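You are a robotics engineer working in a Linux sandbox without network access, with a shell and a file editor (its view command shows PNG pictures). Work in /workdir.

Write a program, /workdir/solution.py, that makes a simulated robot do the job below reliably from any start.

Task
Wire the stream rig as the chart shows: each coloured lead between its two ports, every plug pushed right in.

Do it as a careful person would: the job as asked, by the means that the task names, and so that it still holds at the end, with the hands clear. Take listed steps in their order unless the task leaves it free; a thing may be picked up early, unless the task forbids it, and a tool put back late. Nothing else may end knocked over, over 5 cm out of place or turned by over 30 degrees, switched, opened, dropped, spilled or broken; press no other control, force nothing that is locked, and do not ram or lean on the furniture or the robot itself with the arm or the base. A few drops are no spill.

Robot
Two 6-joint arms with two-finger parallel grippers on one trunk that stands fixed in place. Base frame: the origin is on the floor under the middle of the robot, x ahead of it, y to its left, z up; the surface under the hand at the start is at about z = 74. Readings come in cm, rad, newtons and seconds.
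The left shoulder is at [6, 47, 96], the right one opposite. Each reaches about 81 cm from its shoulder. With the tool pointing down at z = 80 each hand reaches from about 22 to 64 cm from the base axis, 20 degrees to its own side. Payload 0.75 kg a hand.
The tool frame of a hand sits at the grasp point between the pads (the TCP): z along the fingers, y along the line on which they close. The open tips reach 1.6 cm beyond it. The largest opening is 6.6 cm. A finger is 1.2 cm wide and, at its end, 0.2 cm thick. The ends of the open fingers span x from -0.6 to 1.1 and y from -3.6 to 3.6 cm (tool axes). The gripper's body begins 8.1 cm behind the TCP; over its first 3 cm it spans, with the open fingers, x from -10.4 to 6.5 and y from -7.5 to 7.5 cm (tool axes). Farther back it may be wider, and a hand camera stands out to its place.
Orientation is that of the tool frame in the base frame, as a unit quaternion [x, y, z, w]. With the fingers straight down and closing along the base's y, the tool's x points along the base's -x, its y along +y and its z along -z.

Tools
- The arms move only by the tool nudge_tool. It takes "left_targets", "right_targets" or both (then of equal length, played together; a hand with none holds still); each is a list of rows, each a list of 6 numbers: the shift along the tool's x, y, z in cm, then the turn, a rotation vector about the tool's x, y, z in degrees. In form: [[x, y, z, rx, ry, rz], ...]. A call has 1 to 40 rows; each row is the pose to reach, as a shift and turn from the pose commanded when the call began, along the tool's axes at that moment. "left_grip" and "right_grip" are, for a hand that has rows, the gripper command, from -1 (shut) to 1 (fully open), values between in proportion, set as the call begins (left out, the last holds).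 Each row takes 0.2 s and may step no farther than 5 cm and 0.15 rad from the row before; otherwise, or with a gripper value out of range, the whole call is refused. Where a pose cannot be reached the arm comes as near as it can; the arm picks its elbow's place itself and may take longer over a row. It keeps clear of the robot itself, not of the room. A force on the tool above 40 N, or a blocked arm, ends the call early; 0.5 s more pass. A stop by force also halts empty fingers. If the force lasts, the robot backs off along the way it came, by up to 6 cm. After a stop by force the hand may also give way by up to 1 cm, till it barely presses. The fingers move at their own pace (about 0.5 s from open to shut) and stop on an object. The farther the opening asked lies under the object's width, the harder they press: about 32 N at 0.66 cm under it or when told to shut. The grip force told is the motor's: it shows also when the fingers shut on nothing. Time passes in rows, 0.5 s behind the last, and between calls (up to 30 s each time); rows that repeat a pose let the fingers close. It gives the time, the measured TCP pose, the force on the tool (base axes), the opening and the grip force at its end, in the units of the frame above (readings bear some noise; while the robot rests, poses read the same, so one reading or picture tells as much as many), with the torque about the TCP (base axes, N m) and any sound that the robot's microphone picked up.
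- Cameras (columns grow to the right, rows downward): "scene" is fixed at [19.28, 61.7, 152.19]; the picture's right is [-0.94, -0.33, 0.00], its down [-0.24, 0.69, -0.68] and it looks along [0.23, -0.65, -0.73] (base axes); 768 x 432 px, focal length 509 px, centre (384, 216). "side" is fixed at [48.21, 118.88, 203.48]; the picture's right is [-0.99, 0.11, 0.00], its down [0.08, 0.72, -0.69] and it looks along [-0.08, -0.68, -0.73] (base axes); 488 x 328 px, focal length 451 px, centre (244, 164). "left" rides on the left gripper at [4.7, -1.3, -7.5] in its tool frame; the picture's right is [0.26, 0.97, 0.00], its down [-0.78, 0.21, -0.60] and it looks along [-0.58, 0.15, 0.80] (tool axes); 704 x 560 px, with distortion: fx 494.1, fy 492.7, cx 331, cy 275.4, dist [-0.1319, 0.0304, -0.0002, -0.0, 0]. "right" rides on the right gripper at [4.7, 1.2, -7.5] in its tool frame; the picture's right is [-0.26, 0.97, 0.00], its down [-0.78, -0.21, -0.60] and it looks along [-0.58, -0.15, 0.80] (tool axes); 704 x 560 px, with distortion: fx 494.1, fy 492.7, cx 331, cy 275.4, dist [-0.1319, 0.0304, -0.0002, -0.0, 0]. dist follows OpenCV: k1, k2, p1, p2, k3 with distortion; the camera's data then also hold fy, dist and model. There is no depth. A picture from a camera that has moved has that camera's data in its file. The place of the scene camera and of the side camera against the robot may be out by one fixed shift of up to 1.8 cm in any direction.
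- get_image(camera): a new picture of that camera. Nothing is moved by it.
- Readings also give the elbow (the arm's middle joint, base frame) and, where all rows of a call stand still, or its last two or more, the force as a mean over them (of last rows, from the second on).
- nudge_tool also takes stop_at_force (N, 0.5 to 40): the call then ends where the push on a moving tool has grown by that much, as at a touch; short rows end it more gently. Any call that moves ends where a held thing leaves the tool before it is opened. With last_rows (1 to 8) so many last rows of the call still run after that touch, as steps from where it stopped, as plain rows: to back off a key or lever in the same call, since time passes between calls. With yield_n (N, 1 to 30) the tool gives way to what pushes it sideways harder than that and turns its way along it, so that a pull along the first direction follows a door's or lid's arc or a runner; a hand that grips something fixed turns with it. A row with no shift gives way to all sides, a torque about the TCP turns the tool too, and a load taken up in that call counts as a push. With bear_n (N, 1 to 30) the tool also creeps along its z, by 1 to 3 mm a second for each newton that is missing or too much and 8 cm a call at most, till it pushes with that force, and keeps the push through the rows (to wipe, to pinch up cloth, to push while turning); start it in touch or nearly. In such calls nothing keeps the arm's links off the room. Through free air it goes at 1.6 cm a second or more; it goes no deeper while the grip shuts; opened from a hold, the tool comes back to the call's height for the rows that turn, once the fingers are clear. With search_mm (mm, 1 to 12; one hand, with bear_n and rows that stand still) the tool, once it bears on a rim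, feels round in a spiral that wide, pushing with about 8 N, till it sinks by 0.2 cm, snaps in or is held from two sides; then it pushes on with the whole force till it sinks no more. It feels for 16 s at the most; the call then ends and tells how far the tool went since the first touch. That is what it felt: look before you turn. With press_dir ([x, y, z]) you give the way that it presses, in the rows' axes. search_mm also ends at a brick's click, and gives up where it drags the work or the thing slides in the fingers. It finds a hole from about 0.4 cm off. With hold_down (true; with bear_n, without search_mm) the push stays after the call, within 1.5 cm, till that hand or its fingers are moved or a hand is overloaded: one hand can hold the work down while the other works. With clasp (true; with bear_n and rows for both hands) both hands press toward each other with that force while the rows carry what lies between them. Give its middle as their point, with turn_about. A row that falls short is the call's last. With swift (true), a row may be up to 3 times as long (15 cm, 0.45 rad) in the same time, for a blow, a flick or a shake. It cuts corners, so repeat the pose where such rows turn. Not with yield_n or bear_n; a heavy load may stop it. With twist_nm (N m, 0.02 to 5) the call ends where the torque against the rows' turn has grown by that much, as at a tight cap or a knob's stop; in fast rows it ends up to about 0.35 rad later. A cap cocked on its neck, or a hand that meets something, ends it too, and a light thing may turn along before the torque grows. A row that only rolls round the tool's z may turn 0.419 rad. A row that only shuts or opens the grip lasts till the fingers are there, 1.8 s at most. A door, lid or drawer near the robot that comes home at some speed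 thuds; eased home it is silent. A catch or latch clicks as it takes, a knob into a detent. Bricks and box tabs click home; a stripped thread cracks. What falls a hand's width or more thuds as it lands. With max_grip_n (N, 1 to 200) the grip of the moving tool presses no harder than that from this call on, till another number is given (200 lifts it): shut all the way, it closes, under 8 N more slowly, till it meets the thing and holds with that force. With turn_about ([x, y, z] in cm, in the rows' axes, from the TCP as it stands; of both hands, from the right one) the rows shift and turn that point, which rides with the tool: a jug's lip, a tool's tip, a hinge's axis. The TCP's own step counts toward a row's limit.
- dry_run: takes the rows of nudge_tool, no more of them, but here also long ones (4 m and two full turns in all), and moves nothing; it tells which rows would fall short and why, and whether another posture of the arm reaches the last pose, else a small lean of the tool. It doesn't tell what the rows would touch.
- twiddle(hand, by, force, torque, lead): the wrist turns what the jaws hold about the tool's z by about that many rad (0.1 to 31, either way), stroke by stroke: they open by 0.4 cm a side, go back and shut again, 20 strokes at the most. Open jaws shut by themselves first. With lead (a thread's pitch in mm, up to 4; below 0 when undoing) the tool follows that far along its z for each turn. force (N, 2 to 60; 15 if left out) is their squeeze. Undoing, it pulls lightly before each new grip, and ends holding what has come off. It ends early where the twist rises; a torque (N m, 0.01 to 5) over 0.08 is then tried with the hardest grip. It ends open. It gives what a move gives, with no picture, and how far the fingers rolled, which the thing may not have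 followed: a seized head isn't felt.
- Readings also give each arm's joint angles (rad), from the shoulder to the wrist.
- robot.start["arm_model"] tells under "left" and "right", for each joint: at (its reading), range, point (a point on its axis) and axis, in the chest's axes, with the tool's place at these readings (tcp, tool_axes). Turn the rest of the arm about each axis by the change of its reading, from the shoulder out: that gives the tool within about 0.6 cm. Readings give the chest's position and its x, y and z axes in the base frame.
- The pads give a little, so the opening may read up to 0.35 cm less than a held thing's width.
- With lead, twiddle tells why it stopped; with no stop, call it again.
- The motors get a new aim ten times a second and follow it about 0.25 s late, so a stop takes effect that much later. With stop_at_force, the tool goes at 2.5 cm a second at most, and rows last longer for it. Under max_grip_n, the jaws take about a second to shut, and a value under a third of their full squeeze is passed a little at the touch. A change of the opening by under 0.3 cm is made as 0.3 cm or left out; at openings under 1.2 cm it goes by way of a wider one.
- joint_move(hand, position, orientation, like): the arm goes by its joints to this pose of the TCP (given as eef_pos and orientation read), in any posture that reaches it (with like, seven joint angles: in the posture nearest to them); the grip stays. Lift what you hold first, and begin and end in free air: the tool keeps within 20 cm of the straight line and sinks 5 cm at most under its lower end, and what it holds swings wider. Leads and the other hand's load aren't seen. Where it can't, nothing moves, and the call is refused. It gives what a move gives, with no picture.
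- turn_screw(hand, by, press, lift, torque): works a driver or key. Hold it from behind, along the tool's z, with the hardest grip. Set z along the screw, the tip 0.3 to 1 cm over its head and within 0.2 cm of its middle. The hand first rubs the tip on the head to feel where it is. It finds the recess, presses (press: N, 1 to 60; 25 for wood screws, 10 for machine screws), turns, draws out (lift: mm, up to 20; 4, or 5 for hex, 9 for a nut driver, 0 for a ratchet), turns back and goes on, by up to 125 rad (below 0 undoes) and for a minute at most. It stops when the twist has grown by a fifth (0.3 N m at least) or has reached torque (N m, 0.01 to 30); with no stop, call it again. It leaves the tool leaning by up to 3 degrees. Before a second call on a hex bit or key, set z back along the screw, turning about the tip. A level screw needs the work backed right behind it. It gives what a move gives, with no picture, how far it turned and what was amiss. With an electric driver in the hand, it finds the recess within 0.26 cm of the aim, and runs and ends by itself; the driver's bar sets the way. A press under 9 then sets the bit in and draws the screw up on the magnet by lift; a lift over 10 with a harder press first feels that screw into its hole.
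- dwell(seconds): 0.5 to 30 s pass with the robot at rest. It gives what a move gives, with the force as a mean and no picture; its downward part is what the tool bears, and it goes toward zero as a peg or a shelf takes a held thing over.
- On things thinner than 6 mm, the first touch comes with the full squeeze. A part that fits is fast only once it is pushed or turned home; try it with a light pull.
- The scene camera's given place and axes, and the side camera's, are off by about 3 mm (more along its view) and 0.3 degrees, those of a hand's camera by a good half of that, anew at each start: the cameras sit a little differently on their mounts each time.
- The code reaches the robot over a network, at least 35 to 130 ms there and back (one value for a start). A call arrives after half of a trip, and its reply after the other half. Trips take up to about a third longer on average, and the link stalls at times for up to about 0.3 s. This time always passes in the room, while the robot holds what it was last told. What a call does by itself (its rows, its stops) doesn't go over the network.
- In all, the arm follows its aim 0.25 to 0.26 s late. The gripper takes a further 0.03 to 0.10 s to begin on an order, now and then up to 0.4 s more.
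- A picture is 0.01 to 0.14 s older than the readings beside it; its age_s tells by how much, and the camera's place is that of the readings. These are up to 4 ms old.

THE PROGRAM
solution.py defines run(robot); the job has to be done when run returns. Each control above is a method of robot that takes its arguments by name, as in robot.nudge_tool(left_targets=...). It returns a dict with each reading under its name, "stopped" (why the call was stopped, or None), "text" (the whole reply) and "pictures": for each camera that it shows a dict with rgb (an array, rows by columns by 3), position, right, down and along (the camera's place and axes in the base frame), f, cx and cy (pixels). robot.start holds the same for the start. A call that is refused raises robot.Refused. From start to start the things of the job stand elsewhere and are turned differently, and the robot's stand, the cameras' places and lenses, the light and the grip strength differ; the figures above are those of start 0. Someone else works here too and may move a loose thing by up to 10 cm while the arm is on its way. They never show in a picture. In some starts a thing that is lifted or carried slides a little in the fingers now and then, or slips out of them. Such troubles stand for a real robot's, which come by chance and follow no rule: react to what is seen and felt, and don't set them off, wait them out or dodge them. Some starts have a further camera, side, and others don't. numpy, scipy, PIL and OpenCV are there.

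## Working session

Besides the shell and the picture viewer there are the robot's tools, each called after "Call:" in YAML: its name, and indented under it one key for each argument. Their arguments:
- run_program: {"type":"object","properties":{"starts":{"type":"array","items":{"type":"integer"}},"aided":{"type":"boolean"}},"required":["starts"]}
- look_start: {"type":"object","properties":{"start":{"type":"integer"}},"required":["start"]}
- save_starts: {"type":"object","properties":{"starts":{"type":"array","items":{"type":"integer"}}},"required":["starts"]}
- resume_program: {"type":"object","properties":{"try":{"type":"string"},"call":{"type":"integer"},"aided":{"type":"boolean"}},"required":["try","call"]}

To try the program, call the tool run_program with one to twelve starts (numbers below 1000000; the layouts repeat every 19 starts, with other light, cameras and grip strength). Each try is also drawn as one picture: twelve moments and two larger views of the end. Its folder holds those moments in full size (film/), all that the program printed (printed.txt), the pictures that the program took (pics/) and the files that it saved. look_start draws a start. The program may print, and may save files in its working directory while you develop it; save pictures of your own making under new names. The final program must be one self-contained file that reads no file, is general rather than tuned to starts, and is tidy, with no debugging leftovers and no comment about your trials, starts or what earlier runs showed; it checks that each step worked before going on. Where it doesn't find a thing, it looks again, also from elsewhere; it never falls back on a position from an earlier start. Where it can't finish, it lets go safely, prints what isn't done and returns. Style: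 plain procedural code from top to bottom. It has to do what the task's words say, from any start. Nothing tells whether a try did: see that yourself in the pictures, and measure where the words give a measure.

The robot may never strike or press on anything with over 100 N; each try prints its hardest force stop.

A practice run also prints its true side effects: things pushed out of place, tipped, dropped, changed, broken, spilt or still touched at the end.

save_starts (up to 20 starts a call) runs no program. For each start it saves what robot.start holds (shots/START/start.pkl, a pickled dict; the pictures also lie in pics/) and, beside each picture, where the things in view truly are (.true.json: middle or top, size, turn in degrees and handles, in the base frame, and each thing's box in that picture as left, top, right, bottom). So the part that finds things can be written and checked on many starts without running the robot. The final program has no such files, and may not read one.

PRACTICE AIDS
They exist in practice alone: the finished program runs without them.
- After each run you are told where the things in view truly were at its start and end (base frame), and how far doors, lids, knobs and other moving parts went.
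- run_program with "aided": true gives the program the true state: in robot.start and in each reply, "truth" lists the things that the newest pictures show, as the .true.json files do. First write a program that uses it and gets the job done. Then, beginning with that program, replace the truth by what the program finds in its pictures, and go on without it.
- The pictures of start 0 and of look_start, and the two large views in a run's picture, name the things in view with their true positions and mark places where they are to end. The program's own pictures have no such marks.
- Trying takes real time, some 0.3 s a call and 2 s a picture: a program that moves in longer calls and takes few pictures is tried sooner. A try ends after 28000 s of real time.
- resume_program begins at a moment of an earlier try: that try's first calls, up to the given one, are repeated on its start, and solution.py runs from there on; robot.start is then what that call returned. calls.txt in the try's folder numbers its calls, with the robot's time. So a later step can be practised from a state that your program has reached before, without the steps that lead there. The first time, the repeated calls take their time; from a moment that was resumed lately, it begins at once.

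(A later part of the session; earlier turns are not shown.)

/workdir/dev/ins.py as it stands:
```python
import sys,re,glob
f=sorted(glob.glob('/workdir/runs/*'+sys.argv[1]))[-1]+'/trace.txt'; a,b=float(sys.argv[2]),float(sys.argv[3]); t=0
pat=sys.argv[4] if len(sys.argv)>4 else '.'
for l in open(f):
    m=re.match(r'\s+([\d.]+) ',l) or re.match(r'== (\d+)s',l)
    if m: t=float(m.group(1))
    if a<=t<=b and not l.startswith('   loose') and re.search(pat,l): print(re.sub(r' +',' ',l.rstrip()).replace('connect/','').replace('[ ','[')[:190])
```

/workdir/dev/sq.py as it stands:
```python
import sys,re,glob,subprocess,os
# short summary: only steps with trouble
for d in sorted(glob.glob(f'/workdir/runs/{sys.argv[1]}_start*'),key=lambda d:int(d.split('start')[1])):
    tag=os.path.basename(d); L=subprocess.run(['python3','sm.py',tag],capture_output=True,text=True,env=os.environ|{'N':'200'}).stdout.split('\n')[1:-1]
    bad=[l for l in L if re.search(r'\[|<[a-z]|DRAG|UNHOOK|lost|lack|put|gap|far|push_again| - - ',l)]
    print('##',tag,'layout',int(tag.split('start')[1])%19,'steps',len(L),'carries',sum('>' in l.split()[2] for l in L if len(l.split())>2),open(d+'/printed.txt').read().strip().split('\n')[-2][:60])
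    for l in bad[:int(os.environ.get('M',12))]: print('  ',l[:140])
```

Call:
run_program:
  starts: [39,41,42,44,46,51,52,54,56,66,74,81]

```text
start 39: the program ran to its end; ended at 1020 s after 728 calls; force stops 0; side effects: none; picture: runs/044_start39/film.png
truly, at the start (base frame, cm): blue lead middle [33.5, 28.0, 74.3]; blue plug middle [44.0, 26.2, 74.7], turned -114.0 degrees; blue plug middle [41.9, 21.4, 74.7], turned -114.0 degrees; red lead middle [34.5, 16.2, 74.3]; red plug middle [44.5, 13.5, 74.5], turned -120.0 degrees; red plug middle [41.9, 8.9, 74.5], turned -120.0 degrees; black lead middle [30.7, 0.0, 74.3]; black plug middle [40.4, 3.3, 74.6], turned -86.0 degrees; black plug middle [40.8, -1.9, 74.6], turned -86.0 degrees; purple lead middle [29.0, -11.3, 74.3]; purple plug middle [38.5, -7.2, 74.5], turned -81.0 degrees; purple plug middle [39.3, -12.3, 74.5], turned -81.0 degrees; yellow lead middle [30.2, -23.5, 74.3]; yellow plug middle [38.7, -17.5, 74.7], turned -67.0 degrees; yellow plug middle [40.1, -21.1, 74.7], turned -63.0 degrees; orange lead middle [28.7, -33.1, 74.7]
truly, at the end (base frame, cm): blue lead middle [38.8, 16.9, 76.2]; blue plug middle [47.6, 27.2, 78.0], turned -90.0 degrees; blue plug middle [47.6, 6.4, 78.0], turned -90.0 degrees; red lead middle [38.7, 2.0, 76.7]; red plug middle [47.2, 12.4, 78.0], turned -90.0 degrees; red plug middle [47.2, -8.4, 78.0], turned -91.0 degrees; black lead middle [37.5, 19.8, 76.4]; black plug middle [47.2, 22.8, 78.0], turned -90.0 degrees; black plug middle [47.2, 16.8, 78.0], turned -90.0 degrees; purple lead middle [37.4, -16.1, 76.0]; purple plug middle [47.2, -12.8, 78.0], turned -90.0 degrees; purple plug middle [47.2, -18.8, 77.9],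 turned -90.0 degrees; yellow lead middle [37.7, -0.9, 76.1]; yellow plug middle [47.6, 2.0, 78.0], turned -90.0 degrees; yellow plug middle [47.6, -4.0, 78.0], turned -90.0 degrees; orange lead middle [39.7, -35.0, 77.1]
Every plug was seen to be home in its port.
real 1756s cpu 102s pics 120 rss 310

start 41: the program ran to its end; ended at 898 s after 683 calls; force stops 0; side effects: none; picture: runs/044_start41/film.png
truly, at the start (base frame, cm): blue lead middle [34.9, 37.3, 74.3]; blue plug middle [45.3, 34.6, 74.7], turned -118.0 degrees; blue plug middle [42.8, 30.0, 74.7], turned -118.0 degrees; red lead middle [33.3, 17.5, 74.3]; red plug middle [43.5, 19.4, 74.5], turned -94.0 degrees; red plug middle [43.1, 14.2, 74.5], turned -94.0 degrees; black lead middle [26.1, 9.2, 74.4]; black plug middle [36.5, 10.1, 74.6], turned -100.0 degrees; black plug middle [35.1, 4.1, 74.7], turned -105.0 degrees; purple lead middle [36.1, 3.9, 74.3]; purple plug middle [46.5, 4.3, 74.5], turned -102.0 degrees; purple plug middle [45.4, -0.8, 74.5], turned -102.0 degrees; yellow lead middle [33.6, -4.3, 74.3]; yellow plug middle [43.8, -6.4, 74.7], turned -116.0 degrees; yellow plug middle [41.6, -11.1, 74.7], turned -116.0 degrees; orange lead middle [28.6, -20.6, 74.3]
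truly, at the end (base frame, cm): blue lead middle [38.6, 21.9, 76.7]; blue plug middle [47.5, 32.1, 78.0], turned -89.0 degrees; blue plug middle [47.6, 11.4, 78.0], turned -91.0 degrees; red lead middle [38.8, 7.1, 76.4]; red plug middle [47.2, 17.4, 77.9], turned -89.0 degrees; red plug middle [47.2, -3.3, 78.0], turned -91.0 degrees; black lead middle [37.6, 24.8, 76.2]; black plug middle [47.2, 27.8, 78.0], turned -90.0 degrees; black plug middle [47.2, 21.8, 78.0], turned -90.0 degrees; purple lead middle [37.3, -10.8, 76.1]; purple plug middle [47.2, -7.8, 78.0], turned -90.0 degrees; purple plug middle [47.2, -13.8, 77.9], turned -90.0 degrees; yellow lead middle [37.8, 4.2, 75.8]; yellow plug middle [47.6, 7.0, 77.9], turned -90.0 degrees; yellow plug middle [47.6, 1.0, 78.0], turned -90.0 degrees; orange lead middle [38.3, -29.8, 76.3]
Every plug was seen to be home in its port.
real 1549s cpu 88s pics 114 rss 316

start 42: the program ran to its end; ended at 1443 s after 936 calls; force stops 0; side effects: none; picture: runs/044_start42/film.png
truly, at the start (base frame, cm): blue lead middle [39.7, 26.7, 74.5]; blue plug middle [47.6, 26.3, 74.7], turned -75.0 degrees; blue plug middle [48.9, 21.3, 74.7], turned -76.0 degrees; red lead middle [31.1, 28.1, 74.3]; red plug middle [40.9, 24.6, 74.5], turned -125.0 degrees; red plug middle [37.9, 20.3, 74.5], turned -125.0 degrees; black lead middle [35.6, 8.4, 74.3]; black plug middle [44.3, 13.8, 74.6], turned -73.0 degrees; black plug middle [45.8, 8.8, 74.6], turned -73.0 degrees; purple lead middle [34.4, 0.5, 74.4]; purple plug middle [44.8, 2.0, 74.5], turned -95.0 degrees; purple plug middle [44.1, -3.2, 74.6], turned -96.0 degrees; yellow lead middle [41.4, -2.0, 74.3]; yellow plug middle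 [51.6, 0.4, 74.7], turned -91.0 degrees; yellow plug middle [51.5, -4.8, 74.7], turned -91.0 degrees; orange lead middle [39.2, -19.0, 74.3]
truly, at the end (base frame, cm): blue lead middle [45.0, 25.9, 76.1]; blue plug middle [52.6, 16.4, 78.0], turned 90.0 degrees; blue plug middle [52.6, 37.2, 78.0], turned 90.0 degrees; red lead middle [44.1, 11.8, 76.5]; red plug middle [52.2, 1.6, 78.0], turned 90.0 degrees; red plug middle [52.2, 22.4, 78.0], turned 90.0 degrees; black lead middle [42.6, 29.8, 76.2]; black plug middle [52.2, 32.8, 78.0], turned -90.0 degrees; black plug middle [52.2, 26.8, 78.0], turned -90.0 degrees; purple lead middle [42.3, -5.8, 76.3]; purple plug middle [52.2, -2.8, 78.0], turned -89.0 degrees; purple plug middle [52.2, -8.8, 78.0], turned -90.0 degrees; yellow lead middle [42.7, 9.1, 76.3]; yellow plug middle [52.6, 12.0, 78.0], turned -90.0 degrees; yellow plug middle [52.6, 6.0, 78.0], turned -90.0 degrees; orange lead middle [43.2, -25.1, 76.7]
Every plug was seen to be home in its port.
real 2359s cpu 151s pics 157 rss 322

start 44: the program ran to its end; ended at 892 s after 640 calls; force stops 0; side effects: none; picture: runs/044_start44/film.png
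truly, at the start (base frame, cm): blue lead middle [26.9, 25.7, 74.3]; blue plug middle [37.2, 28.8, 74.7], turned -88.0 degrees; blue plug middle [37.4, 23.6, 74.7], turned -88.0 degrees; red lead middle [35.7, 31.2, 74.4]; red plug middle [46.0, 31.4, 74.5], turned -104.0 degrees; red plug middle [44.7, 26.3, 74.5], turned -104.0 degrees; black lead middle [36.1, 16.0, 74.3]; black plug middle [46.1, 18.4, 74.6], turned -91.0 degrees; black plug middle [46.0, 13.2, 74.6], turned -91.0 degrees; purple lead middle [34.4, 2.6, 74.3]; purple plug middle [43.5, 7.6, 74.5], turned -75.0 degrees; purple plug middle [44.8, 2.6, 74.5], turned -75.0 degrees; yellow lead middle [27.2, -1.0, 74.4]; yellow plug middle [37.6, -2.1, 74.7], turned -108.0 degrees; yellow plug middle [35.8, -7.0, 74.7], turned -112.0 degrees; orange lead middle [33.9, -10.4, 74.3]
truly, at the end (base frame, cm): blue lead middle [38.7, 31.9, 76.6]; blue plug middle [47.6, 42.2, 78.0], turned -90.0 degrees; blue plug middle [47.6, 21.4, 78.0], turned -90.0 degrees; red lead middle [38.7, 17.1, 76.7]; red plug middle [47.2, 27.4, 78.0], turned -89.0 degrees; red plug middle [47.2, 6.6, 77.9], turned -91.0 degrees; black lead middle [37.6, 34.7, 76.2]; black plug middle [47.2, 37.8, 78.0], turned -90.0 degrees; black plug middle [47.2, 31.8, 78.0], turned -90.0 degrees; purple lead middle [37.3, -0.8, 76.2]; purple plug middle [47.2, 2.2, 77.9], turned -90.0 degrees; purple plug middle [47.2, -3.8, 78.0], turned -90.0 degrees; yellow lead middle [37.7, 14.0, 76.0]; yellow plug middle [47.6, 17.0, 78.0], turned -90.0 degrees; yellow plug middle [47.6, 11.0, 78.0], turned -90.0 degrees; orange lead middle [38.2, -19.9, 76.9]
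Every plug was seen to be home in its port.
real 1453s cpu 91s pics 110 rss 315

start 46: the program ran to its end; ended at 1033 s after 727 calls; force stops 0; side effects: none; picture: runs/044_start46/film.png
truly, at the start (base frame, cm): blue lead middle [35.4, 29.9, 74.3]; blue plug middle [46.1, 29.6, 74.7], turned -106.0 degrees; blue plug middle [44.7, 24.6, 74.7], turned -106.0 degrees; red lead middle [34.2, 11.9, 74.3]; red plug middle [43.3, 16.7, 74.5], turned -75.0 degrees; red plug middle [44.6, 11.7, 74.5], turned -75.0 degrees; black lead middle [26.0, 2.8, 74.4]; black plug middle [34.9, 8.2, 74.6], turned -72.0 degrees; black plug middle [35.9, 3.5, 74.7], turned -70.0 degrees; purple lead middle [36.0, 3.6, 74.3]; purple plug middle [46.0, 6.7, 74.5], turned -87.0 degrees; purple plug middle [46.2, 1.5, 74.5], turned -87.0 degrees; yellow lead middle [33.9, -16.7, 74.3]; yellow plug middle [42.2, -10.3, 74.7], turned -66.0 degrees; yellow plug middle [44.3, -15.1, 74.7], turned -66.0 degrees; orange lead middle [31.6, -24.3, 74.3]
truly, at the end (base frame, cm): blue lead middle [38.8, 21.8, 76.0]; blue plug middle [47.6, 32.2, 78.0], turned -90.0 degrees; blue plug middle [47.6, 11.4, 78.0], turned -90.0 degrees; red lead middle [38.8, 7.4, 76.9]; red plug middle [47.2, 17.4, 78.0], turned -90.0 degrees; red plug middle [47.2, -3.3, 78.1], turned -92.0 degrees; black lead middle [38.2, 25.4, 76.3]; black plug middle [47.2, 21.8, 78.0], turned -90.0 degrees; black plug middle [47.2, 27.8, 78.0], turned -90.0 degrees; purple lead middle [37.3, -10.8, 76.1]; purple plug middle [47.2, -7.8, 77.9], turned -90.0 degrees; purple plug middle [47.2, -13.8, 77.9], turned -90.0 degrees; yellow lead middle [37.6, 3.9, 76.5]; yellow plug middle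 [47.6, 7.0, 78.0], turned -90.0 degrees; yellow plug middle [47.6, 1.0, 78.0], turned -90.0 degrees; orange lead middle [38.3, -30.0, 76.4]
Every plug was seen to be home in its port.
real 1752s cpu 100s pics 122 rss 309

start 51: the program ran to its end; ended at 1160 s after 831 calls; force stops 0; side effects: none; picture: runs/044_start51/film.png
truly, at the start (base frame, cm): blue lead middle [35.2, 26.7, 74.3]; blue plug middle [45.0, 31.0, 74.7], turned -80.0 degrees; blue plug middle [45.9, 25.9, 74.7], turned -80.0 degrees; red lead middle [28.5, 12.1, 74.3]; red plug middle [38.9, 12.5, 74.5], turned -103.0 degrees; red plug middle [37.7, 7.4, 74.5], turned -103.0 degrees; black lead middle [35.2, 0.5, 74.3]; black plug middle [44.4, 5.0, 74.6], turned -79.0 degrees; black plug middle [45.4, -0.1, 74.6], turned -79.0 degrees; purple lead middle [31.2, -14.6, 74.5]; purple plug middle [38.8, -7.4, 74.5], turned -59.0 degrees; purple plug middle [40.9, -11.6, 74.6], turned -57.0 degrees; yellow lead middle [31.9, -18.8, 74.3]; yellow plug middle [42.6, -17.7, 74.7], turned -96.0 degrees; yellow plug middle [41.0, -24.0, 74.7], turned -104.0 degrees; orange lead middle [25.5, -32.7, 74.3]
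truly, at the end (base frame, cm): blue lead middle [38.9, 16.8, 76.0]; blue plug middle [47.5, 27.1, 78.0], turned -88.0 degrees; blue plug middle [47.6, 6.4, 78.0], turned -90.0 degrees; red lead middle [39.9, 1.8, 77.8]; red plug middle [47.2, -8.4, 78.0], turned -91.0 degrees; red plug middle [47.2, 12.4, 78.1], turned -90.0 degrees; black lead middle [37.4, 19.8, 76.9]; black plug middle [47.2, 22.8, 78.0], turned -90.0 degrees; black plug middle [47.2, 16.8, 78.1], turned -90.0 degrees; purple lead middle [37.4, -15.4, 76.0]; purple plug middle [47.2, -12.8, 77.9], turned -90.0 degrees; purple plug middle [47.2, -18.8, 78.0], turned -90.0 degrees; yellow lead middle [37.7, -1.2, 76.1]; yellow plug middle [47.6, 2.0, 78.0], turned -90.0 degrees; yellow plug middle [47.6, -4.0, 78.0], turned -90.0 degrees; orange lead middle [38.3, -35.0, 76.5]
Every plug was seen to be home in its port.
real 1964s cpu 110s pics 134 rss 316

start 52: the program ran to its end; ended at 1100 s after 792 calls; force stops 0; side effects: none; picture: runs/044_start52/film.png
truly, at the start (base frame, cm): blue lead middle [31.2, 36.1, 74.3]; blue plug middle [41.8, 36.7, 74.7], turned -101.0 degrees; blue plug middle [40.9, 31.6, 74.7], turned -101.0 degrees; red lead middle [40.9, 18.4, 74.3]; red plug middle [49.7, 23.8, 74.5], turned -72.0 degrees; red plug middle [51.3, 18.9, 74.5], turned -72.0 degrees; black lead middle [34.3, 9.8, 74.3]; black plug middle [43.1, 15.1, 74.6], turned -74.0 degrees; black plug middle [44.5, 10.1, 74.6], turned -74.0 degrees; purple lead middle [35.1, 1.3, 74.3]; purple plug middle [45.0, 4.4, 74.5], turned -87.0 degrees; purple plug middle [45.3, -0.8, 74.5], turned -87.0 degrees; yellow lead middle [36.2, -6.6, 74.3]; yellow plug middle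 [46.5, -4.5, 74.7], turned -93.0 degrees; yellow plug middle [46.2, -9.7, 74.7], turned -93.0 degrees; orange lead middle [39.2, -22.1, 74.3]
truly, at the end (base frame, cm): blue lead middle [43.7, 26.8, 76.2]; blue plug middle [52.5, 37.1, 78.0], turned -89.0 degrees; blue plug middle [52.6, 16.4, 78.0], turned -90.0 degrees; red lead middle [43.7, 12.2, 76.8]; red plug middle [52.2, 22.4, 78.0], turned -89.0 degrees; red plug middle [52.2, 1.7, 78.0], turned -91.0 degrees; black lead middle [42.5, 29.8, 76.4]; black plug middle [52.1, 32.8, 78.0], turned -90.0 degrees; black plug middle [52.2, 26.8, 78.0], turned -90.0 degrees; purple lead middle [42.4, -5.7, 76.0]; purple plug middle [52.2, -2.8, 77.9], turned -90.0 degrees; purple plug middle [52.2, -8.8, 78.0], turned -90.0 degrees; yellow lead middle [42.6, 9.2, 76.4]; yellow plug middle [52.6, 12.0, 78.0], turned -90.0 degrees; yellow plug middle [52.6, 6.0, 78.0], turned -90.0 degrees; orange lead middle [43.5, -24.2, 76.1]
Every plug was seen to be home in its port.
real 1813s cpu 112s pics 138 rss 313

start 54: the program ran to its end; ended at 916 s after 668 calls; force stops 0; side effects: none; picture: runs/044_start54/film.png
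truly, at the start (base frame, cm): blue lead middle [39.7, 34.0, 74.3]; blue plug middle [50.4, 33.6, 74.7], turned -106.0 degrees; blue plug middle [48.9, 28.6, 74.7], turned -106.0 degrees; red lead middle [32.8, 17.7, 74.3]; red plug middle [41.6, 23.0, 74.5], turned -72.0 degrees; red plug middle [43.2, 18.2, 74.5], turned -77.0 degrees; black lead middle [41.4, 12.9, 74.3]; black plug middle [51.4, 14.6, 74.6], turned -95.0 degrees; black plug middle [51.0, 9.5, 74.6], turned -95.0 degrees; purple lead middle [35.0, 0.3, 74.3]; purple plug middle [45.1, 3.0, 74.5], turned -89.0 degrees; purple plug middle [45.2, -2.2, 74.5], turned -89.0 degrees; yellow lead middle [38.7, -9.2, 74.3]; yellow plug middle [49.0, -7.5, 74.7], turned -95.0 degrees; yellow plug middle [48.6, -12.7, 74.7], turned -95.0 degrees; orange lead middle [38.7, -16.1, 74.3]
truly, at the end (base frame, cm): blue lead middle [43.7, 26.7, 76.4]; blue plug middle [52.6, 37.2, 78.0], turned -89.0 degrees; blue plug middle [52.6, 16.4, 77.9], turned -90.0 degrees; red lead middle [43.8, 12.0, 76.5]; red plug middle [52.2, 22.4, 78.0], turned -89.0 degrees; red plug middle [52.2, 1.6, 78.0], turned -91.0 degrees; black lead middle [42.5, 29.8, 76.3]; black plug middle [52.2, 32.8, 78.0], turned -90.0 degrees; black plug middle [52.2, 26.8, 78.0], turned -90.0 degrees; purple lead middle [42.3, -5.8, 76.2]; purple plug middle [52.2, -2.8, 78.0], turned -90.0 degrees; purple plug middle [52.2, -8.8, 78.0], turned -90.0 degrees; yellow lead middle [42.6, 9.0, 76.5]; yellow plug middle [52.6, 12.0, 78.0], turned -90.0 degrees; yellow plug middle [52.6, 6.0, 78.0], turned -90.0 degrees; orange lead middle [43.3, -25.1, 76.7]
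Every plug was seen to be home in its port.
real 1612s cpu 91s pics 113 rss 314

start 56: the program ran to its end; ended at 918 s after 654 calls; force stops 0; side effects: none; picture: runs/044_start56/film.png
truly, at the start (base frame, cm): blue lead middle [35.9, 40.1, 74.3]; blue plug middle [46.6, 38.9, 74.7], turned -110.0 degrees; blue plug middle [44.8, 34.1, 74.7], turned -110.0 degrees; red lead middle [38.3, 21.3, 74.3]; red plug middle [47.1, 25.9, 74.5], turned -80.0 degrees; red plug middle [49.0, 21.1, 74.5], turned -78.0 degrees; black lead middle [36.7, 17.1, 74.5]; black plug middle [46.6, 14.5, 74.6], turned -119.0 degrees; black plug middle [44.0, 10.0, 74.6], turned -119.0 degrees; purple lead middle [37.5, 7.0, 74.3]; purple plug middle [47.5, 4.3, 74.5], turned -119.0 degrees; purple plug middle [45.0, -0.2, 74.5], turned -119.0 degrees; yellow lead middle [36.9, -3.2, 74.3]; yellow plug middle [47.1, -5.5, 74.7], turned -117.0 degrees; yellow plug middle [44.8, -10.1, 74.7], turned -117.0 degrees; orange lead middle [38.8, -19.7, 74.3]
truly, at the end (base frame, cm): blue lead middle [43.7, 26.8, 76.6]; blue plug middle [52.5, 37.1, 78.0], turned -88.0 degrees; blue plug middle [52.6, 16.4, 78.0], turned -90.0 degrees; red lead middle [43.7, 11.9, 76.9]; red plug middle [52.2, 22.3, 77.9], turned -88.0 degrees; red plug middle [52.2, 1.6, 78.1], turned -91.0 degrees; black lead middle [42.5, 29.8, 76.5]; black plug middle [52.2, 32.8, 78.1], turned -90.0 degrees; black plug middle [52.2, 26.8, 78.0], turned -90.0 degrees; purple lead middle [42.4, -5.8, 76.2]; purple plug middle [52.2, -2.8, 78.0], turned -90.0 degrees; purple plug middle [52.2, -8.8, 78.0], turned -90.0 degrees; yellow lead middle [42.7, 9.0, 76.2]; yellow plug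 middle [52.6, 12.0, 78.0], turned -90.0 degrees; yellow plug middle [52.6, 6.0, 78.0], turned -90.0 degrees; orange lead middle [43.4, -24.7, 76.3]
Every plug was seen to be home in its port.
real 1636s cpu 96s pics 108 rss 318

start 66: the program ran to its end; ended at 917 s after 659 calls; force stops 0; side effects: none; picture: runs/044_start66/film.png
truly, at the start (base frame, cm): blue lead middle [33.6, 20.3, 74.3]; blue plug middle [41.9, 27.1, 74.7], turned -65.0 degrees; blue plug middle [44.1, 22.4, 74.7], turned -65.0 degrees; red lead middle [32.9, 10.1, 74.3]; red plug middle [41.2, 16.2, 74.5], turned -68.0 degrees; red plug middle [43.1, 11.4, 74.5], turned -68.0 degrees; black lead middle [35.6, -2.1, 74.3]; black plug middle [43.8, 4.0, 74.6], turned -67.0 degrees; black plug middle [45.7, -0.8, 74.6], turned -71.0 degrees; purple lead middle [31.5, -7.6, 74.4]; purple plug middle [41.4, -7.5, 74.6], turned -103.0 degrees; purple plug middle [41.6, -10.3, 74.5], turned -95.0 degrees; yellow lead middle [35.1, -15.0, 74.3]; yellow plug middle [45.5, -16.8, 74.7], turned -113.0 degrees; yellow plug middle [43.1, -21.4, 74.7], turned -114.0 degrees; orange lead middle [27.6, -34.9, 74.3]
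truly, at the end (base frame, cm): blue lead middle [38.7, 16.8, 76.1]; blue plug middle [47.5, 27.1, 78.0], turned -88.0 degrees; blue plug middle [47.6, 6.4, 78.0], turned -90.0 degrees; red lead middle [38.8, 2.1, 76.3]; red plug middle [47.2, 12.4, 78.0], turned -90.0 degrees; red plug middle [47.2, -8.4, 77.9], turned -91.0 degrees; black lead middle [37.4, 19.8, 76.7]; black plug middle [47.2, 22.8, 78.0], turned -90.0 degrees; black plug middle [47.2, 16.8, 78.1], turned -90.0 degrees; purple lead middle [37.3, -15.8, 76.2]; purple plug middle [47.2, -12.8, 78.0], turned -90.0 degrees; purple plug middle [47.2, -18.8, 78.0], turned -90.0 degrees; yellow lead middle [37.7, -1.1, 76.3]; yellow plug middle [47.6, 2.0, 78.0], turned -90.0 degrees; yellow plug middle [47.6, -4.0, 78.0], turned -90.0 degrees; orange lead middle [38.3, -34.7, 76.3]
Every plug was seen to be home in its port.
real 1625s cpu 88s pics 110 rss 279

start 74: the program ran to its end; ended at 1048 s after 725 calls; force stops 1, the hardest at 40 N; side effects: none; picture: runs/044_start74/film.png
truly, at the start (base frame, cm): blue lead middle [41.1, 33.5, 74.3]; blue plug middle [48.9, 40.8, 74.7], turned -61.0 degrees; blue plug middle [51.4, 36.2, 74.7], turned -61.0 degrees; red lead middle [31.7, 26.9, 74.3]; red plug middle [42.1, 27.0, 74.5], turned -102.0 degrees; red plug middle [40.9, 22.0, 74.5], turned -104.0 degrees; black lead middle [33.8, 12.7, 74.3]; black plug middle [43.3, 16.6, 74.6], turned -83.0 degrees; black plug middle [43.9, 11.4, 74.6], turned -83.0 degrees; purple lead middle [39.0, 4.3, 74.3]; purple plug middle [48.9, 7.3, 74.5], turned -87.0 degrees; purple plug middle [49.2, 2.1, 74.5], turned -87.0 degrees; yellow lead middle [38.2, -13.8,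 74.3]; yellow plug middle [45.5, -6.4, 74.7], turned -59.0 degrees; yellow plug middle [48.2, -10.8, 74.7], turned -59.0 degrees; orange lead middle [39.1, -24.6, 74.3]
truly, at the end (base frame, cm): blue lead middle [43.7, 26.8, 76.6]; blue plug middle [52.6, 37.2, 78.0], turned -89.0 degrees; blue plug middle [52.6, 16.4, 78.0], turned -90.0 degrees; red lead middle [43.7, 12.0, 76.5]; red plug middle [52.2, 22.3, 78.0], turned -88.0 degrees; red plug middle [52.2, 1.6, 78.0], turned -90.0 degrees; black lead middle [42.4, 29.7, 77.0]; black plug middle [52.1, 32.8, 78.1], turned -90.0 degrees; black plug middle [52.2, 26.8, 78.0], turned -90.0 degrees; purple lead middle [42.3, -5.8, 76.1]; purple plug middle [52.2, -2.8, 78.0], turned -90.0 degrees; purple plug middle [52.2, -8.8, 77.9], turned -90.0 degrees; yellow lead middle [42.7, 8.9, 75.8]; yellow plug middle [52.6, 11.9, 77.9], turned -89.0 degrees; yellow plug middle [52.5, 6.0, 78.0], turned -90.0 degrees; orange lead middle [43.4, -24.7, 76.1]
Every plug was seen to be home in its port.
real 1683s cpu 97s pics 125 rss 311

start 81: the program ran to its end; ended at 1134 s after 812 calls; force stops 0; side effects: none; picture: runs/044_start81/film.png
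truly, at the start (base frame, cm): blue lead middle [41.1, 30.8, 74.3]; blue plug middle [49.5, 37.4, 74.7], turned -66.0 degrees; blue plug middle [51.6, 32.6, 74.7], turned -66.0 degrees; red lead middle [37.6, 22.8, 74.3]; red plug middle [47.2, 26.8, 74.5], turned -82.0 degrees; red plug middle [47.8, 21.6, 74.5], turned -83.0 degrees; black lead middle [41.2, 10.0, 74.4]; black plug middle [50.6, 15.6, 74.6], turned -70.0 degrees; black plug middle [50.7, 10.3, 74.6], turned -68.0 degrees; purple lead middle [38.9, 3.4, 74.5]; purple plug middle [49.2, 4.2, 74.5], turned -101.0 degrees; purple plug middle [48.5, -1.0, 74.5], turned -99.0 degrees; yellow lead middle [38.0, -7.1, 74.3]; yellow plug middle [48.2, -4.6, 74.7], turned -91.0 degrees; yellow plug middle [48.1, -9.8, 74.7], turned -91.0 degrees; orange lead middle [29.2, -21.2, 74.3]
truly, at the end (base frame, cm): blue lead middle [43.9, 27.1, 76.0]; blue plug middle [52.6, 37.2, 78.0], turned -90.0 degrees; blue plug middle [52.6, 16.4, 78.0], turned -91.0 degrees; red lead middle [43.9, 12.0, 76.2]; red plug middle [52.2, 22.4, 77.9], turned -89.0 degrees; red plug middle [52.2, 1.6, 77.9], turned -90.0 degrees; black lead middle [42.6, 29.7, 76.2]; black plug middle [52.2, 32.8, 78.0], turned -90.0 degrees; black plug middle [52.2, 26.8, 78.0], turned -90.0 degrees; purple lead middle [42.4, -5.3, 76.1]; purple plug middle [52.2, -2.8, 78.0], turned -91.0 degrees; purple plug middle [52.2, -8.8, 78.0], turned -90.0 degrees; yellow lead middle [42.7, 9.1, 76.2]; yellow plug middle [52.6, 12.0, 78.0], turned -90.0 degrees; yellow plug middle [52.6, 6.0, 78.0], turned -90.0 degrees; orange lead middle [43.3, -24.7, 76.3]
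Every plug was seen to be home in its port.
real 2039s cpu 111s pics 131 rss 302
```

```bash
cd /workdir/dev && M=8 python3 sq.py 044; for d in ../runs/044_*; do echo $d $(tail -1 $d/trace.txt | sed 's/np.float64//g; s/[()]//g'); done; ls ../runs/044_start74 ../runs/044_start74/film | head -40
```

```text
## 044_start39 layout 1 steps 23 carries 8 Every plug was seen to be home in its port.
   38s black -24,8>-3 #0 r
   451s black -25,-2>26 #10 P<K,Y<R l
   571s purple -25,21>-4 #13 B<K,B<P,P<K,Y<R l [63:pinch]
   626s black -24,11>26 #15 P<K,P<Y,R<K,R<P,Y<K,Y<R l
   772s Pl(-14.4,11.4,56;0.97) #19 R<P,Y<P ov 85 2.5 r15 - [88:sits badly in the fingers] putNone
   818s Pl(-7.4,-4.4,22;0.98) #20 Y<R r15 - - +
   881s Rr(-9.2,8.8,13;0.89) #21 R<Y,Y<R ov 100 0.0,0.0 0.0 r15 - - +
## 044_start41 layout 3 steps 20 carries 5 Every plug was seen to be home in its port.
   36s black -28,13>28 #0 P<K l
   686s Br(-10.4,11.6,-66;0.89) #16 B<Y,G<O,R<B l15 [86:sits badly in the fingers] putNone
   716s Br(-8.8,14.7,-48;0.97) #17 G<O,R<B l15 - - - +
## 044_start42 layout 4 steps 33 carries 13 Every plug was seen to be home in its port.
   82s blue -26,-9>28 #1 K<R,P<R,Y<P l [13:pinch]
   106s blue -26,-9>32 #2 K<R,P<R,Y<P l lack[red] g0 g0
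   180s red -19,38>26 #3 B<R,Y<P,lostRl l [25:pinch] lack[red] g0 g0
   234s red -28,34>27 #4 B<R,Y<P,lostRl l
   269s black -24,4>-12 #5 B<R,Y<P r
   312s UNHOOK Bl(-12.9,32.8,-23;0.98) #6 B<R,R<B,Y<P l0 put-9.9,33.2,26
   406s Br(-2.3,28.5,-19;0.99) #9 Y<P DRAG l
   445s Br(-1.9,24.2,-43;0.98) #10 Y<P DRAG l
## 044_start44 layout 6 steps 20 carries 5 Every plug was seen to be home in its port.
   38s black -19,9>33 #0 B<R,P<Y l
   368s Pr(-3.9,-4.3,13;0.98) #8 B<R r25 - - - +
   849s push_again 0 0.14053061746569379 #18 B<R,Y<R gap0=0.16 l10 -
## 044_start46 layout 8 steps 23 carries 7 Every plug was seen to be home in its port.
   314s black -28,4>26 #7 O<R,P<K l
   711s Rr(-11.7,4.8,-59;0.93) #17 B<R,R<Y ov 79 -0.1,0.1 2.5 r0 - - - [86:can't reach [-1.3 -0.3 4.8]] putNone
   787s Rr(-9.3,-0.3,-49;0.99) #18 B<R,R<Y,Y<R r15 - - - +
   1024s push_again 9 0.10195264801553516 #21
## 044_start51 layout 13 steps 29 carries 9 Every plug was seen to be home in its port.
   393s Br(-9.5,25.7,16;0.96) #9 G<R,O<R,Y<P l15 [45:EDGE 1.29] put-14.0,15.2,-45
   419s Br(-12.9,16.5,-74;0.98) #10 G<R,O<R,Y<P l15 - - - - +
   522s black -20,7>18 #11 G<R,O<R,Y<P l
   674s purple -26,17>-8 #15 B<P,B<Y,G<R,O<R,Y<B r [74:pinch]
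   935s Rl(-12.3,6.6,41;0.92) #22 Y<R l0 [101:a finger landed on something besid]
   951s Rl(-11.4,6.6,37;0.97) #23 Y<R r15 put-10.0,11.6,18
   976s Rl(-9.8,11.4,26;0.98) #24 Y<R l15 [107:a finger landed on something besid]
   1046s Rl(-12.3,10.7,92;0.99) #26 P<R,R<Y,Y<R r20 put-10.0,14.7,45
## 044_start52 layout 14 steps 27 carries 7 Every plug was seen to be home in its port.
   69s black -26,6>-10 #0 l
   222s black -26,-11>26 #4 Y<K l
   588s Pr(-8.5,-2.8,4;0.98) #13 K<Y,B<Y,Y<B r20 [72:a finger landed on something besid]
   691s Pl(-8.5,-0.4,38;0.98) #16 K<Y,B<Y,Y<B r25 [84:a finger landed on something besid]
   711s Pl(-8.5,-0.4,38;0.98) #17 K<Y,B<Y,Y<B r20 [87:a finger landed on something besid]
   732s Pl(-8.5,-0.4,38;0.98) #18 K<Y,B<Y,Y<B DRAG r
   846s Rr(-8.6,7.3,-44;0.98) #21 K<Y,B<R,B<Y,Y<B l20 - [107:can't reach [-1.7 -0.4 5.3]] putNone
   890s Rr(-7.0,4.1,-39;0.98) #22 K<Y,B<R,B<Y,Y<B l25 - - +
## 044_start54 layout 16 steps 21 carries 6 Every plug was seen to be home in its port.
   296s black -19,11>18 #6 O<Y l
   865s push_again 4 0.13156027664231834 #19 G<O l15 -
## 044_start56 layout 18 steps 22 carries 8 Every plug was seen to be home in its port.
   36s black -22,18>32 #0 R<K l
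   622s Rr(-7.3,11.0,-35;0.98) #15 B<K l25 - - +
   691s black -26,31>-4 #16 B<K l
   799s black -25,-0>32 #19 K<R,K<Y,P<K l
## 044_start66 layout 9 steps 19 carries 5 Every plug was seen to be home in its port.
   249s black -19,3>-4 #5 G<O,O<Y r
   420s black -26,-4>20 #9 K<P,G<O,O<Y,P<K r
## 044_start74 layout 17 steps 29 carries 7 Every plug was seen to be home in its port.
   38s black -26,10>33 #0 l
   630s Rr(-6.9,10.8,-33;0.98) #13 B<K l25 [71:stop 2 (left ] putNone
   703s black -26,32>-4 #15 B<K l
   851s black -26,-5>32 #19 K<P,K<R l
   970s push_again 6 0.1106345666260833 #21 B<K
   985s push_again 7 0.13523108693038974 #21 B<K
   993s push_again 6 0.10399320870559386 #21 B<K
   995s push_again 7 0.10048755687036467 #21 B<K
## 044_start81 layout 5 steps 28 carries 11 Every plug was seen to be home in its port.
   36s UNHOOK Kr(-3.0,8.3,22;0.96) #0 K<P,P<K l25 put-3.6,-1.1,-21
   213s black -19,6>-9 #5 G<O,O<Y l
   362s black -26,-10>18 #9 G<O,O<Y,P<K l
   402s black -26,18>32 #10 B<K,B<P,G<O,O<Y,P<K l
   432s black -27,30>18 #11 B<K,B<P,G<O,O<Y,P<K l
   462s black -26,18>32 #12 B<K,B<P,G<O,O<Y,P<K l lack[black] g0 g0
   503s UNHOOK Kr(-10.0,27.4,-5;0.66) #13 K<P,B<K,B<P,G<O,O<Y,P<K,P<B l20 put-4.8,9.1,-63
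   564s black -20,19>18 #15 G<O,O<Y l
../runs/044_start39 rig [48.86 -7.86 73.89] 0.0015117822778265985 gaps {0: 0.01, 1: -0.0, 2: -0.02, 3: 0.04, 4: 0.0, 5: -0.01, 6: 0.02, 7: 0.04, 8: 0.01, 9: 0.08, 10: -0.04, 11: -0.02, 12: -0.03, 13: -0.03}
../runs/044_start41 rig [49.06 -2.91 73.74] 0.00021955580479741393 gaps {0: 0.05, 1: -0.01, 2: -0.01, 3: 0.06, 4: 0.03, 5: 0.05, 6: 0.04, 7: 0.05, 8: 0.02, 9: 0.06, 10: -0.03, 11: 0.01, 12: -0.05, 13: -0.01}
../runs/044_start42 rig [53.96 2.45 74.11] 0.015496633496965385 gaps {0: 0.03, 1: -0.0, 2: -0.02, 3: 0.04, 4: 0.03, 5: -0.0, 6: -0.04, 7: 0.03, 8: 0.0, 9: 0.03, 10: -0.03, 11: 0.08, 12: -0.03, 13: -0.02}
../runs/044_start44 rig [49.05 6.38 74.19] -0.014558102759557632 gaps {0: 0.03, 1: -0.01, 2: -0.02, 3: 0.04, 4: 0.01, 5: 0.01, 6: 0.04, 7: 0.06, 8: 0.04, 9: 0.04, 10: -0.01, 11: -0.03, 12: -0.04, 13: -0.01}
../runs/044_start46 rig [48.85 -3.17 74.11] -4.5927240645492e-05 gaps {0: 0.02, 1: -0.01, 2: -0.03, 3: 0.02, 4: 0.01, 5: 0.0, 6: 0.09, 7: -0.03, 8: 0.06, 9: 0.09, 10: -0.04, 11: 0.03, 12: -0.03, 13: 0.0}
../runs/044_start51 rig [48.96 -7.8 73.91] 0.006334255952974675 gaps {0: 0.08, 1: -0.01, 2: -0.03, 3: -0.01, 4: 0.02, 5: 0.01, 6: 0.01, 7: 0.06, 8: 0.09, 9: 0.06, 10: -0.03, 11: -0.04, 12: -0.01, 13: -0.01}
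../runs/044_start52 rig [53.56 2.54 73.91] 0.010865670722341379 gaps {0: 0.07, 1: 0.06, 2: -0.03, 3: 0.02, 4: 0.02, 5: 0.01, 6: -0.03, 7: 0.06, 8: 0.13, 9: 0.05, 10: -0.05, 11: -0.03, 12: -0.02, 13: 0.01}
../runs/044_start54 rig [53.21 1.3 74.22] -0.014274964830844047 gaps {0: 0.0, 1: -0.0, 2: -0.02, 3: 0.04, 4: 0.07, 5: -0.01, 6: 0.05, 7: 0.03, 8: 0.02, 9: 0.06, 10: -0.01, 11: -0.03, 12: -0.03, 13: -0.02}
../runs/044_start56 rig [54.16 1.78 73.92] -0.0032949545812520913 gaps {0: 0.06, 1: -0.01, 2: -0.01, 3: 0.08, 4: 0.02, 5: 0.01, 6: 0.02, 7: -0.04, 8: 0.05, 9: 0.02, 10: -0.05, 11: -0.04, 12: -0.04, 13: 0.01}
../runs/044_start66 rig [49.11 -7.98 73.96] 0.0012383683438490862 gaps {0: 0.07, 1: 0.0, 2: -0.03, 3: 0.04, 4: 0.01, 5: -0.01, 6: 0.01, 7: 0.08, 8: 0.04, 9: 0.03, 10: -0.03, 11: -0.03, 12: -0.04, 13: 0.03}
../runs/044_start74 rig [53.99 1.98 74. ] -0.001475979201831067 gaps {0: 0.02, 1: 0.05, 2: -0.02, 3: 0.08, 4: 0.02, 5: 0.08, 6: 0.09, 7: 0.06, 8: 0.09, 9: 0.06, 10: 0.03, 11: -0.03, 12: -0.03, 13: -0.01}
../runs/044_start81 rig [53.21 1.38 74.1 ] -0.015686309340390652 gaps {0: 0.01, 1: -0.0, 2: -0.02, 3: 0.08, 4: 0.03, 5: -0.01, 6: -0.01, 7: 0.07, 8: 0.03, 9: 0.04, 10: 0.06, 11: 0.07, 12: -0.03, 13: 0.0}
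../runs/044_start74:
calls.txt
film
film.png
log.pkl
pics
printed.txt
solution.py
tables.pkl
trace.txt

../runs/044_start74/film:
00_0s.png
01_39s.png
02_77s.png
03_120s.png
04_175s.png
05_248s.png
06_348s.png
07_477s.png
08_661s.png
09_775s.png
10_907s.png
11_1048s.png
```

View /workdir/runs/044_start74/film.png

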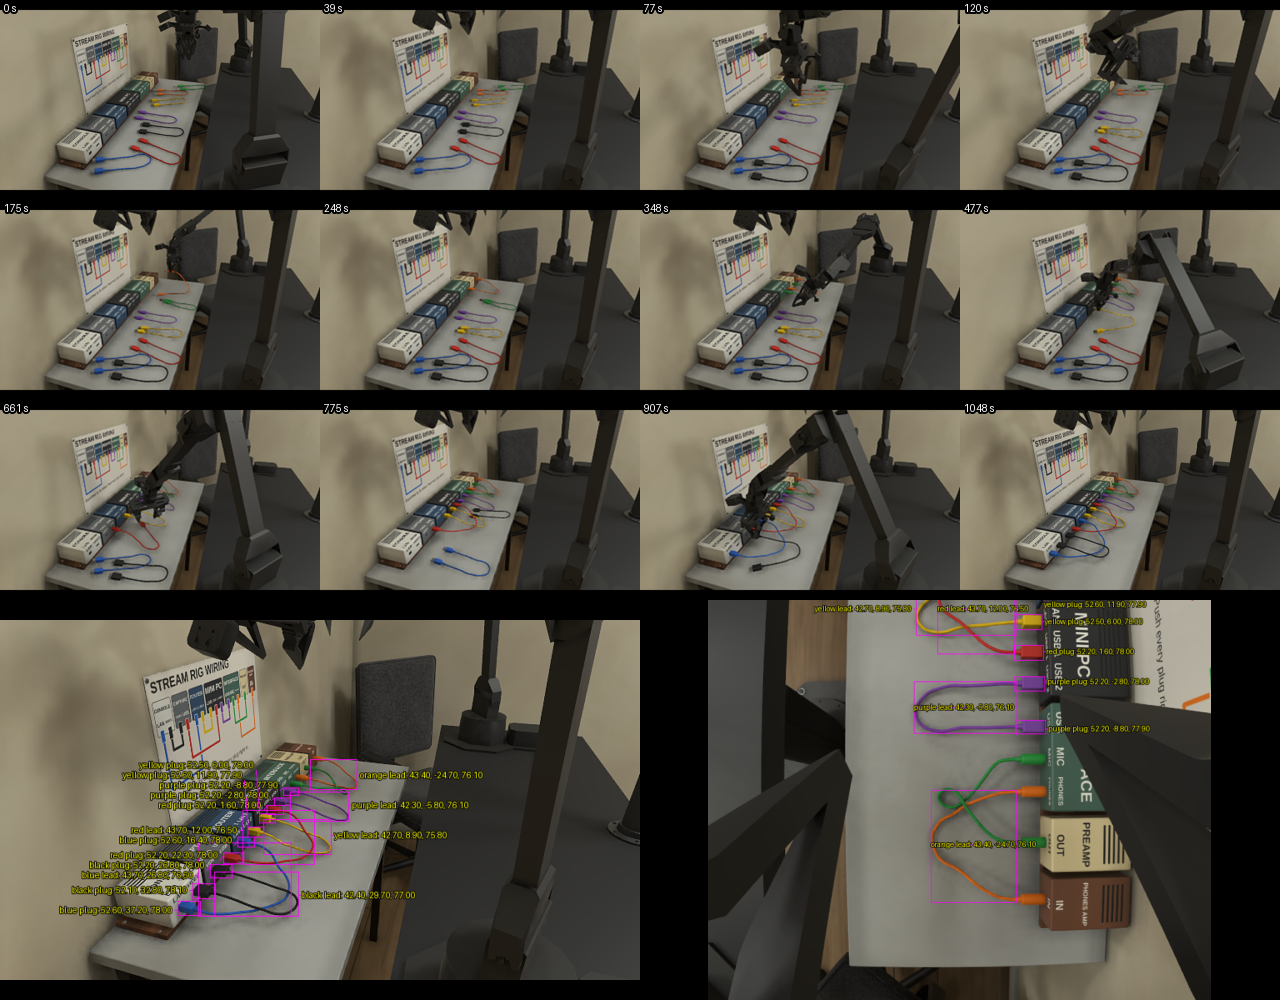

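```bash
cd /workdir/dev && python3 ins.py 044_start74 628 668 | cut -c1-230; echo; python3 ins.py 044_start52 1040 1200 'gap|push|shove|held' | cut -c1-200
```

```text
 630.4 l travel/swing/go [-13.15 19.56 42.16] [78. -9. -35.] F [1. -1. -3.] w 6.6
 pic 69 l survey/look marks 49 True [0.01 -0.01 -0.01]
 pic 70 r survey/look marks 49 True [0. 0. 0.]
 plan #13 | un B<K
 moves 0.0 Rr Kl>-4 Bl>31 Bl Br Kl>31 Kr Kl
== 630s Rr(-6.9,10.8,-33;0.98)
 636.6 l travel/swing/go [-10.66 12.89 8.03] [-33. -0. 25.] F [2. -1. 3.] w 6.6
 pic 71 l move_plug/find_again/look marks 41 True [-0.02 0.02 0.03]
 again Rr(-6.8,10.9,-33;0.98) z 0.55 [-33. 0. -0.]
 take left 25 [0.7 0.55] 0.2
 638.2 l take_hold/settle/go [-7.35 11.35 4.09] [-33. 0. 25.] F [-4. 4. 3.] w 2.9
 639.0 l take_hold/settle/go [-7.11 11.05 3.9 ] [-33. -0. 25.] F [-5. 4. 2.] w 2.9
 639.9 l take_hold/settle/go [-7.12 11.26 3.82] [-33. 0. 25.] F [5. -5. -5.] w 2.9
 641.2 l take_hold/settle/go [-7.19 11.22 2.35] [-33. -0. 25.] F [-2. 4. 5.] w 2.87
 642.0 l take_hold/settle/go [-7.02 11.05 2.17] [-33. 0. 25.] F [-4. 4. 5.] w 2.87
 643.1 l move_plug/take_hold/grip [-7.07 10.92 2.15] [-33. -0. 25.] F [-4. 4. 5.] w 1.62
 644.1 l handle/move_plug/go [-7.25 10.95 2.12] [-33. -0. 25.] F [-2. 2. 0.] w 1.62 stopped in row 2 (left hand): the force on the tool passed its limit at 40 N (th | tip [-5.05 9.91 -3.56] 
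!! AMISS stopped in row 2 (left hand): the force on the tool passed its limit at 40 N (the readings are from after the stop); the commanded pose is now the measured one
 put None
 645.0 l put_down/swing/go [-9.01 10.29 2.09] [-33. -0. 25.] F [6. -5. -3.] w 1.62 | tip [-6.77 9.25 -3.55] [-32.6 -0.1 -0.1]
 645.8 l put_down/settle/go [-9.24 10.33 2.09] [-33. 0. 25.] F [4. -3. -4.] w 1.58 | tip [-7.01 9.29 -3.56] [-33. 0.1 0.2]
 647.1 l put_down/let_go/grip [-9.25 10.42 2.05] [-33. 0. 25.] F [-1. 2. 0.] w 2.81 | tip [-7.02 9.38 -3.61] [-33. 0.3 0.2]
 648.3 l put_down/let_go/go [-9.8 10.31 5.05] [-34. 0. 25.] F [4. -5. -5.] w 2.81
 649.5 l park/travel/go [-9.91 10.14 9.58] [-34. 1. 25.] F [-0. 0. -4.] w 2.81
 653.7 l travel/swing/go [-13.27 19.96 41.92] [78. -9. -36.] F [0. -1. -3.] w 6.6
 pic 72 l survey/look marks 49 True [0.01 -0. -0.02]
 pic 73 r survey/look marks 51 True [0.01 -0. 0. ]
 plan #14 | un B<K R<Y
 moves 0.0 Rr Kl>-4 Bl>27 Br Bl Kl>31 Kr Kl
== 654s Rr(-8.3,9.6,-44;0.88)
 658.3 l travel/swing/go [-14.59 15.97 27.98] [24. -27. -1.] F [2. -0. 2.] w 6.6
 661.1 l travel/swing/go [-11.67 13.22 7.01] [-44. -0. 24.] F [0. 1. 2.] w 6.6
 pic 74 l move_plug/find_again/look marks 39 True [0.01 -0. 0.05]
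 again Rr(-8.3,9.6,-45;0.92) z 0.59 [-45. 0. -1.]
 overlay 74 -0.3,1.1 3.1
 take left 25 [0.7 0.7] 0.2
 663.1 l move_plug/take_hold/go [-8.05 10.78 6.48] [-45. 1. 25.] F [-5. 4. 2.] w 0.0
 664.5 l take_hold/settle/go [-8. 10.78 3.24] [-45. -0. 25.] F [1. -1. 2.] w 0.0
 665.4 l take_hold/settle/go [-8.13 10.9 3. ] [-45. -0. 25.] F [2. -2. 2.] w 0.0
 666.4 l take_hold/settle/go [-8.52 10.06 3.15] [-45. -0. 24.] F [-4. 5. 2.] w 0.0
 667.2 l take_hold/settle/go [-8.55 9.95 3.07] [-45. 0. 25.] F [2. -0. 2.] w 0.0

 pic 127 l line_up/see_held/look marks 3 True [0.04 0.01 0. ]
 held at [-2.68 3.85 4.11] ypr [0.5 -0.8 -0. ] match 0.98 seen 0.64 shift [-0.36 -0.08 0.04] [0.4 -0.9 -0. ]
 1055.8 l plug_in/shove/press [-1.81 4.11 5.47] [-1. 0. 19.] F [-14. 10. 3.] w 1.4 | tip [0.51 0.02 0.04] [-0.2 0.2 0.1]
 1056.8 l plug_in/shove/press [-1.7 4.04 5.45] [-0. 0. 19.] F [-20. 14. 6.] w 1.4 | tip [0.62 -0.02 -0. ] [0.3 0.5 0.4]
 1058.5 l plug_in/shove/press [-1.55 4.04 5.46] [-0. 1. 19.] F [-19. 9. 6.] w 1.4 | tip [0.76 -0.03 0.01] [-0. 0.5 0.6]
 1060.3 l plug_in/shove/press [-1.14 4.12 5.47] [-1. 0. 19.] F [-20. 8. 2.] w 1.36 heard: snap | tip [1.18 0.04 0.03] [-0.2 0.2 0.4]
 shove 6 LAN True
 gap near yellow 6 -0.03 at [0.03 4.03 4.05] ypr [-0.1 -0. 0.2] match 1.00 seen 1.00
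 gap near red 7 0.03 at [-0.03 -0.35 4.05] ypr [-0.9 0.1 0.6] match 0.97 seen 0.93
 gap near black 1 0.06 at [-0.06 30.78 4.03] ypr [0. 0.1 0. ] match 1.00 seen 1.00
 gap near blue 0 0.07 at [-0.07 35.14 4.03] ypr [1.1 -0.5 0.2] match 1.00 seen 1.00
 gap near red 3 0.02 at [-0.02 20.38 4.04] ypr [1.1 0.2 -0.1] match 1.00 seen 1.00
 gap near black 2 -0.03 at [0.03 24.79 4.04] ypr [-0.1 0. -0.1] match 0.93 seen 1.00
 gap near yellow 5 0.01 at [-0.01 10.02 4.04] ypr [0.2 -0.2 0.7] match 1.00 seen 1.00
 gap near blue 4 0.02 at [-0.02 14.41 4.04] ypr [-0.5 0.3 0.1] match 0.85 seen 1.00
 gap near purple 9 0.05 at [-0.05 -10.83 4.04] ypr [-0.3 -0.1 -0.4] match 1.00 seen 1.00
 gap near green 10 -0.06 at [0.06 -15.2 4.03] ypr [0.1 0.1 -0. ] match 0.97 seen 1.00
 gap near purple 8 0.13 at [-0.13 -4.79 4.05] ypr [-0.1 -0.9 -0.4] match 1.00 seen 1.00
 gap near red 7 0.06 at [-0.06 -0.4 4.07] ypr [-1.2 0.2 -0.3] match 0.97 seen 0.91
== 1081s push_again 8 0.12706390146212201
 pic 134 r push_again/inspect/look marks 20 True [0.03 0. -0.02]
 gap near purple 8 0.13 at [-0.13 -4.78 4.06] ypr [-0.1 -0.7 -0.2] match 1.00 seen 1.00
 gap near red 7 0.06 at [-0.06 -0.39 4.08] ypr [-1.2 0.4 -0.3] match 0.94 seen 0.92
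 1089.1 r push_again/take_hold/go [-2.18 -4.87 6.23] [-0. 1. 35.] F [1. 0. 2.] w 2.76
 gap near green 12 -0.02 at [0.02 -26.5 4.03] ypr [-0. 0.1 -0. ] match 1.00 seen 1.00
 gap near orange 11 -0.03 at [0.03 -19.61 4.05] ypr [0.1 0. -0. ] match 0.98 seen 1.00
 gap near green 10 -0.05 at [0.05 -15.19 4.05] ypr [-0.1 0.1 -0. ] match 0.81 seen 0.90
 gap near orange 13 0.01 at [-0.01 -34.29 4.04] ypr [-0.3 0. -0. ] match 0.91 seen 1.00
rig [53.56 2.54 73.91] 0.010865670722341379 gaps {0: np.float64(0.07), 1: np.float64(0.06), 2: np.float64(-0.03), 3: np.float64(0.02), 4: np.float64(0.02), 5: np.float64(0.01), 6: np.float64
```

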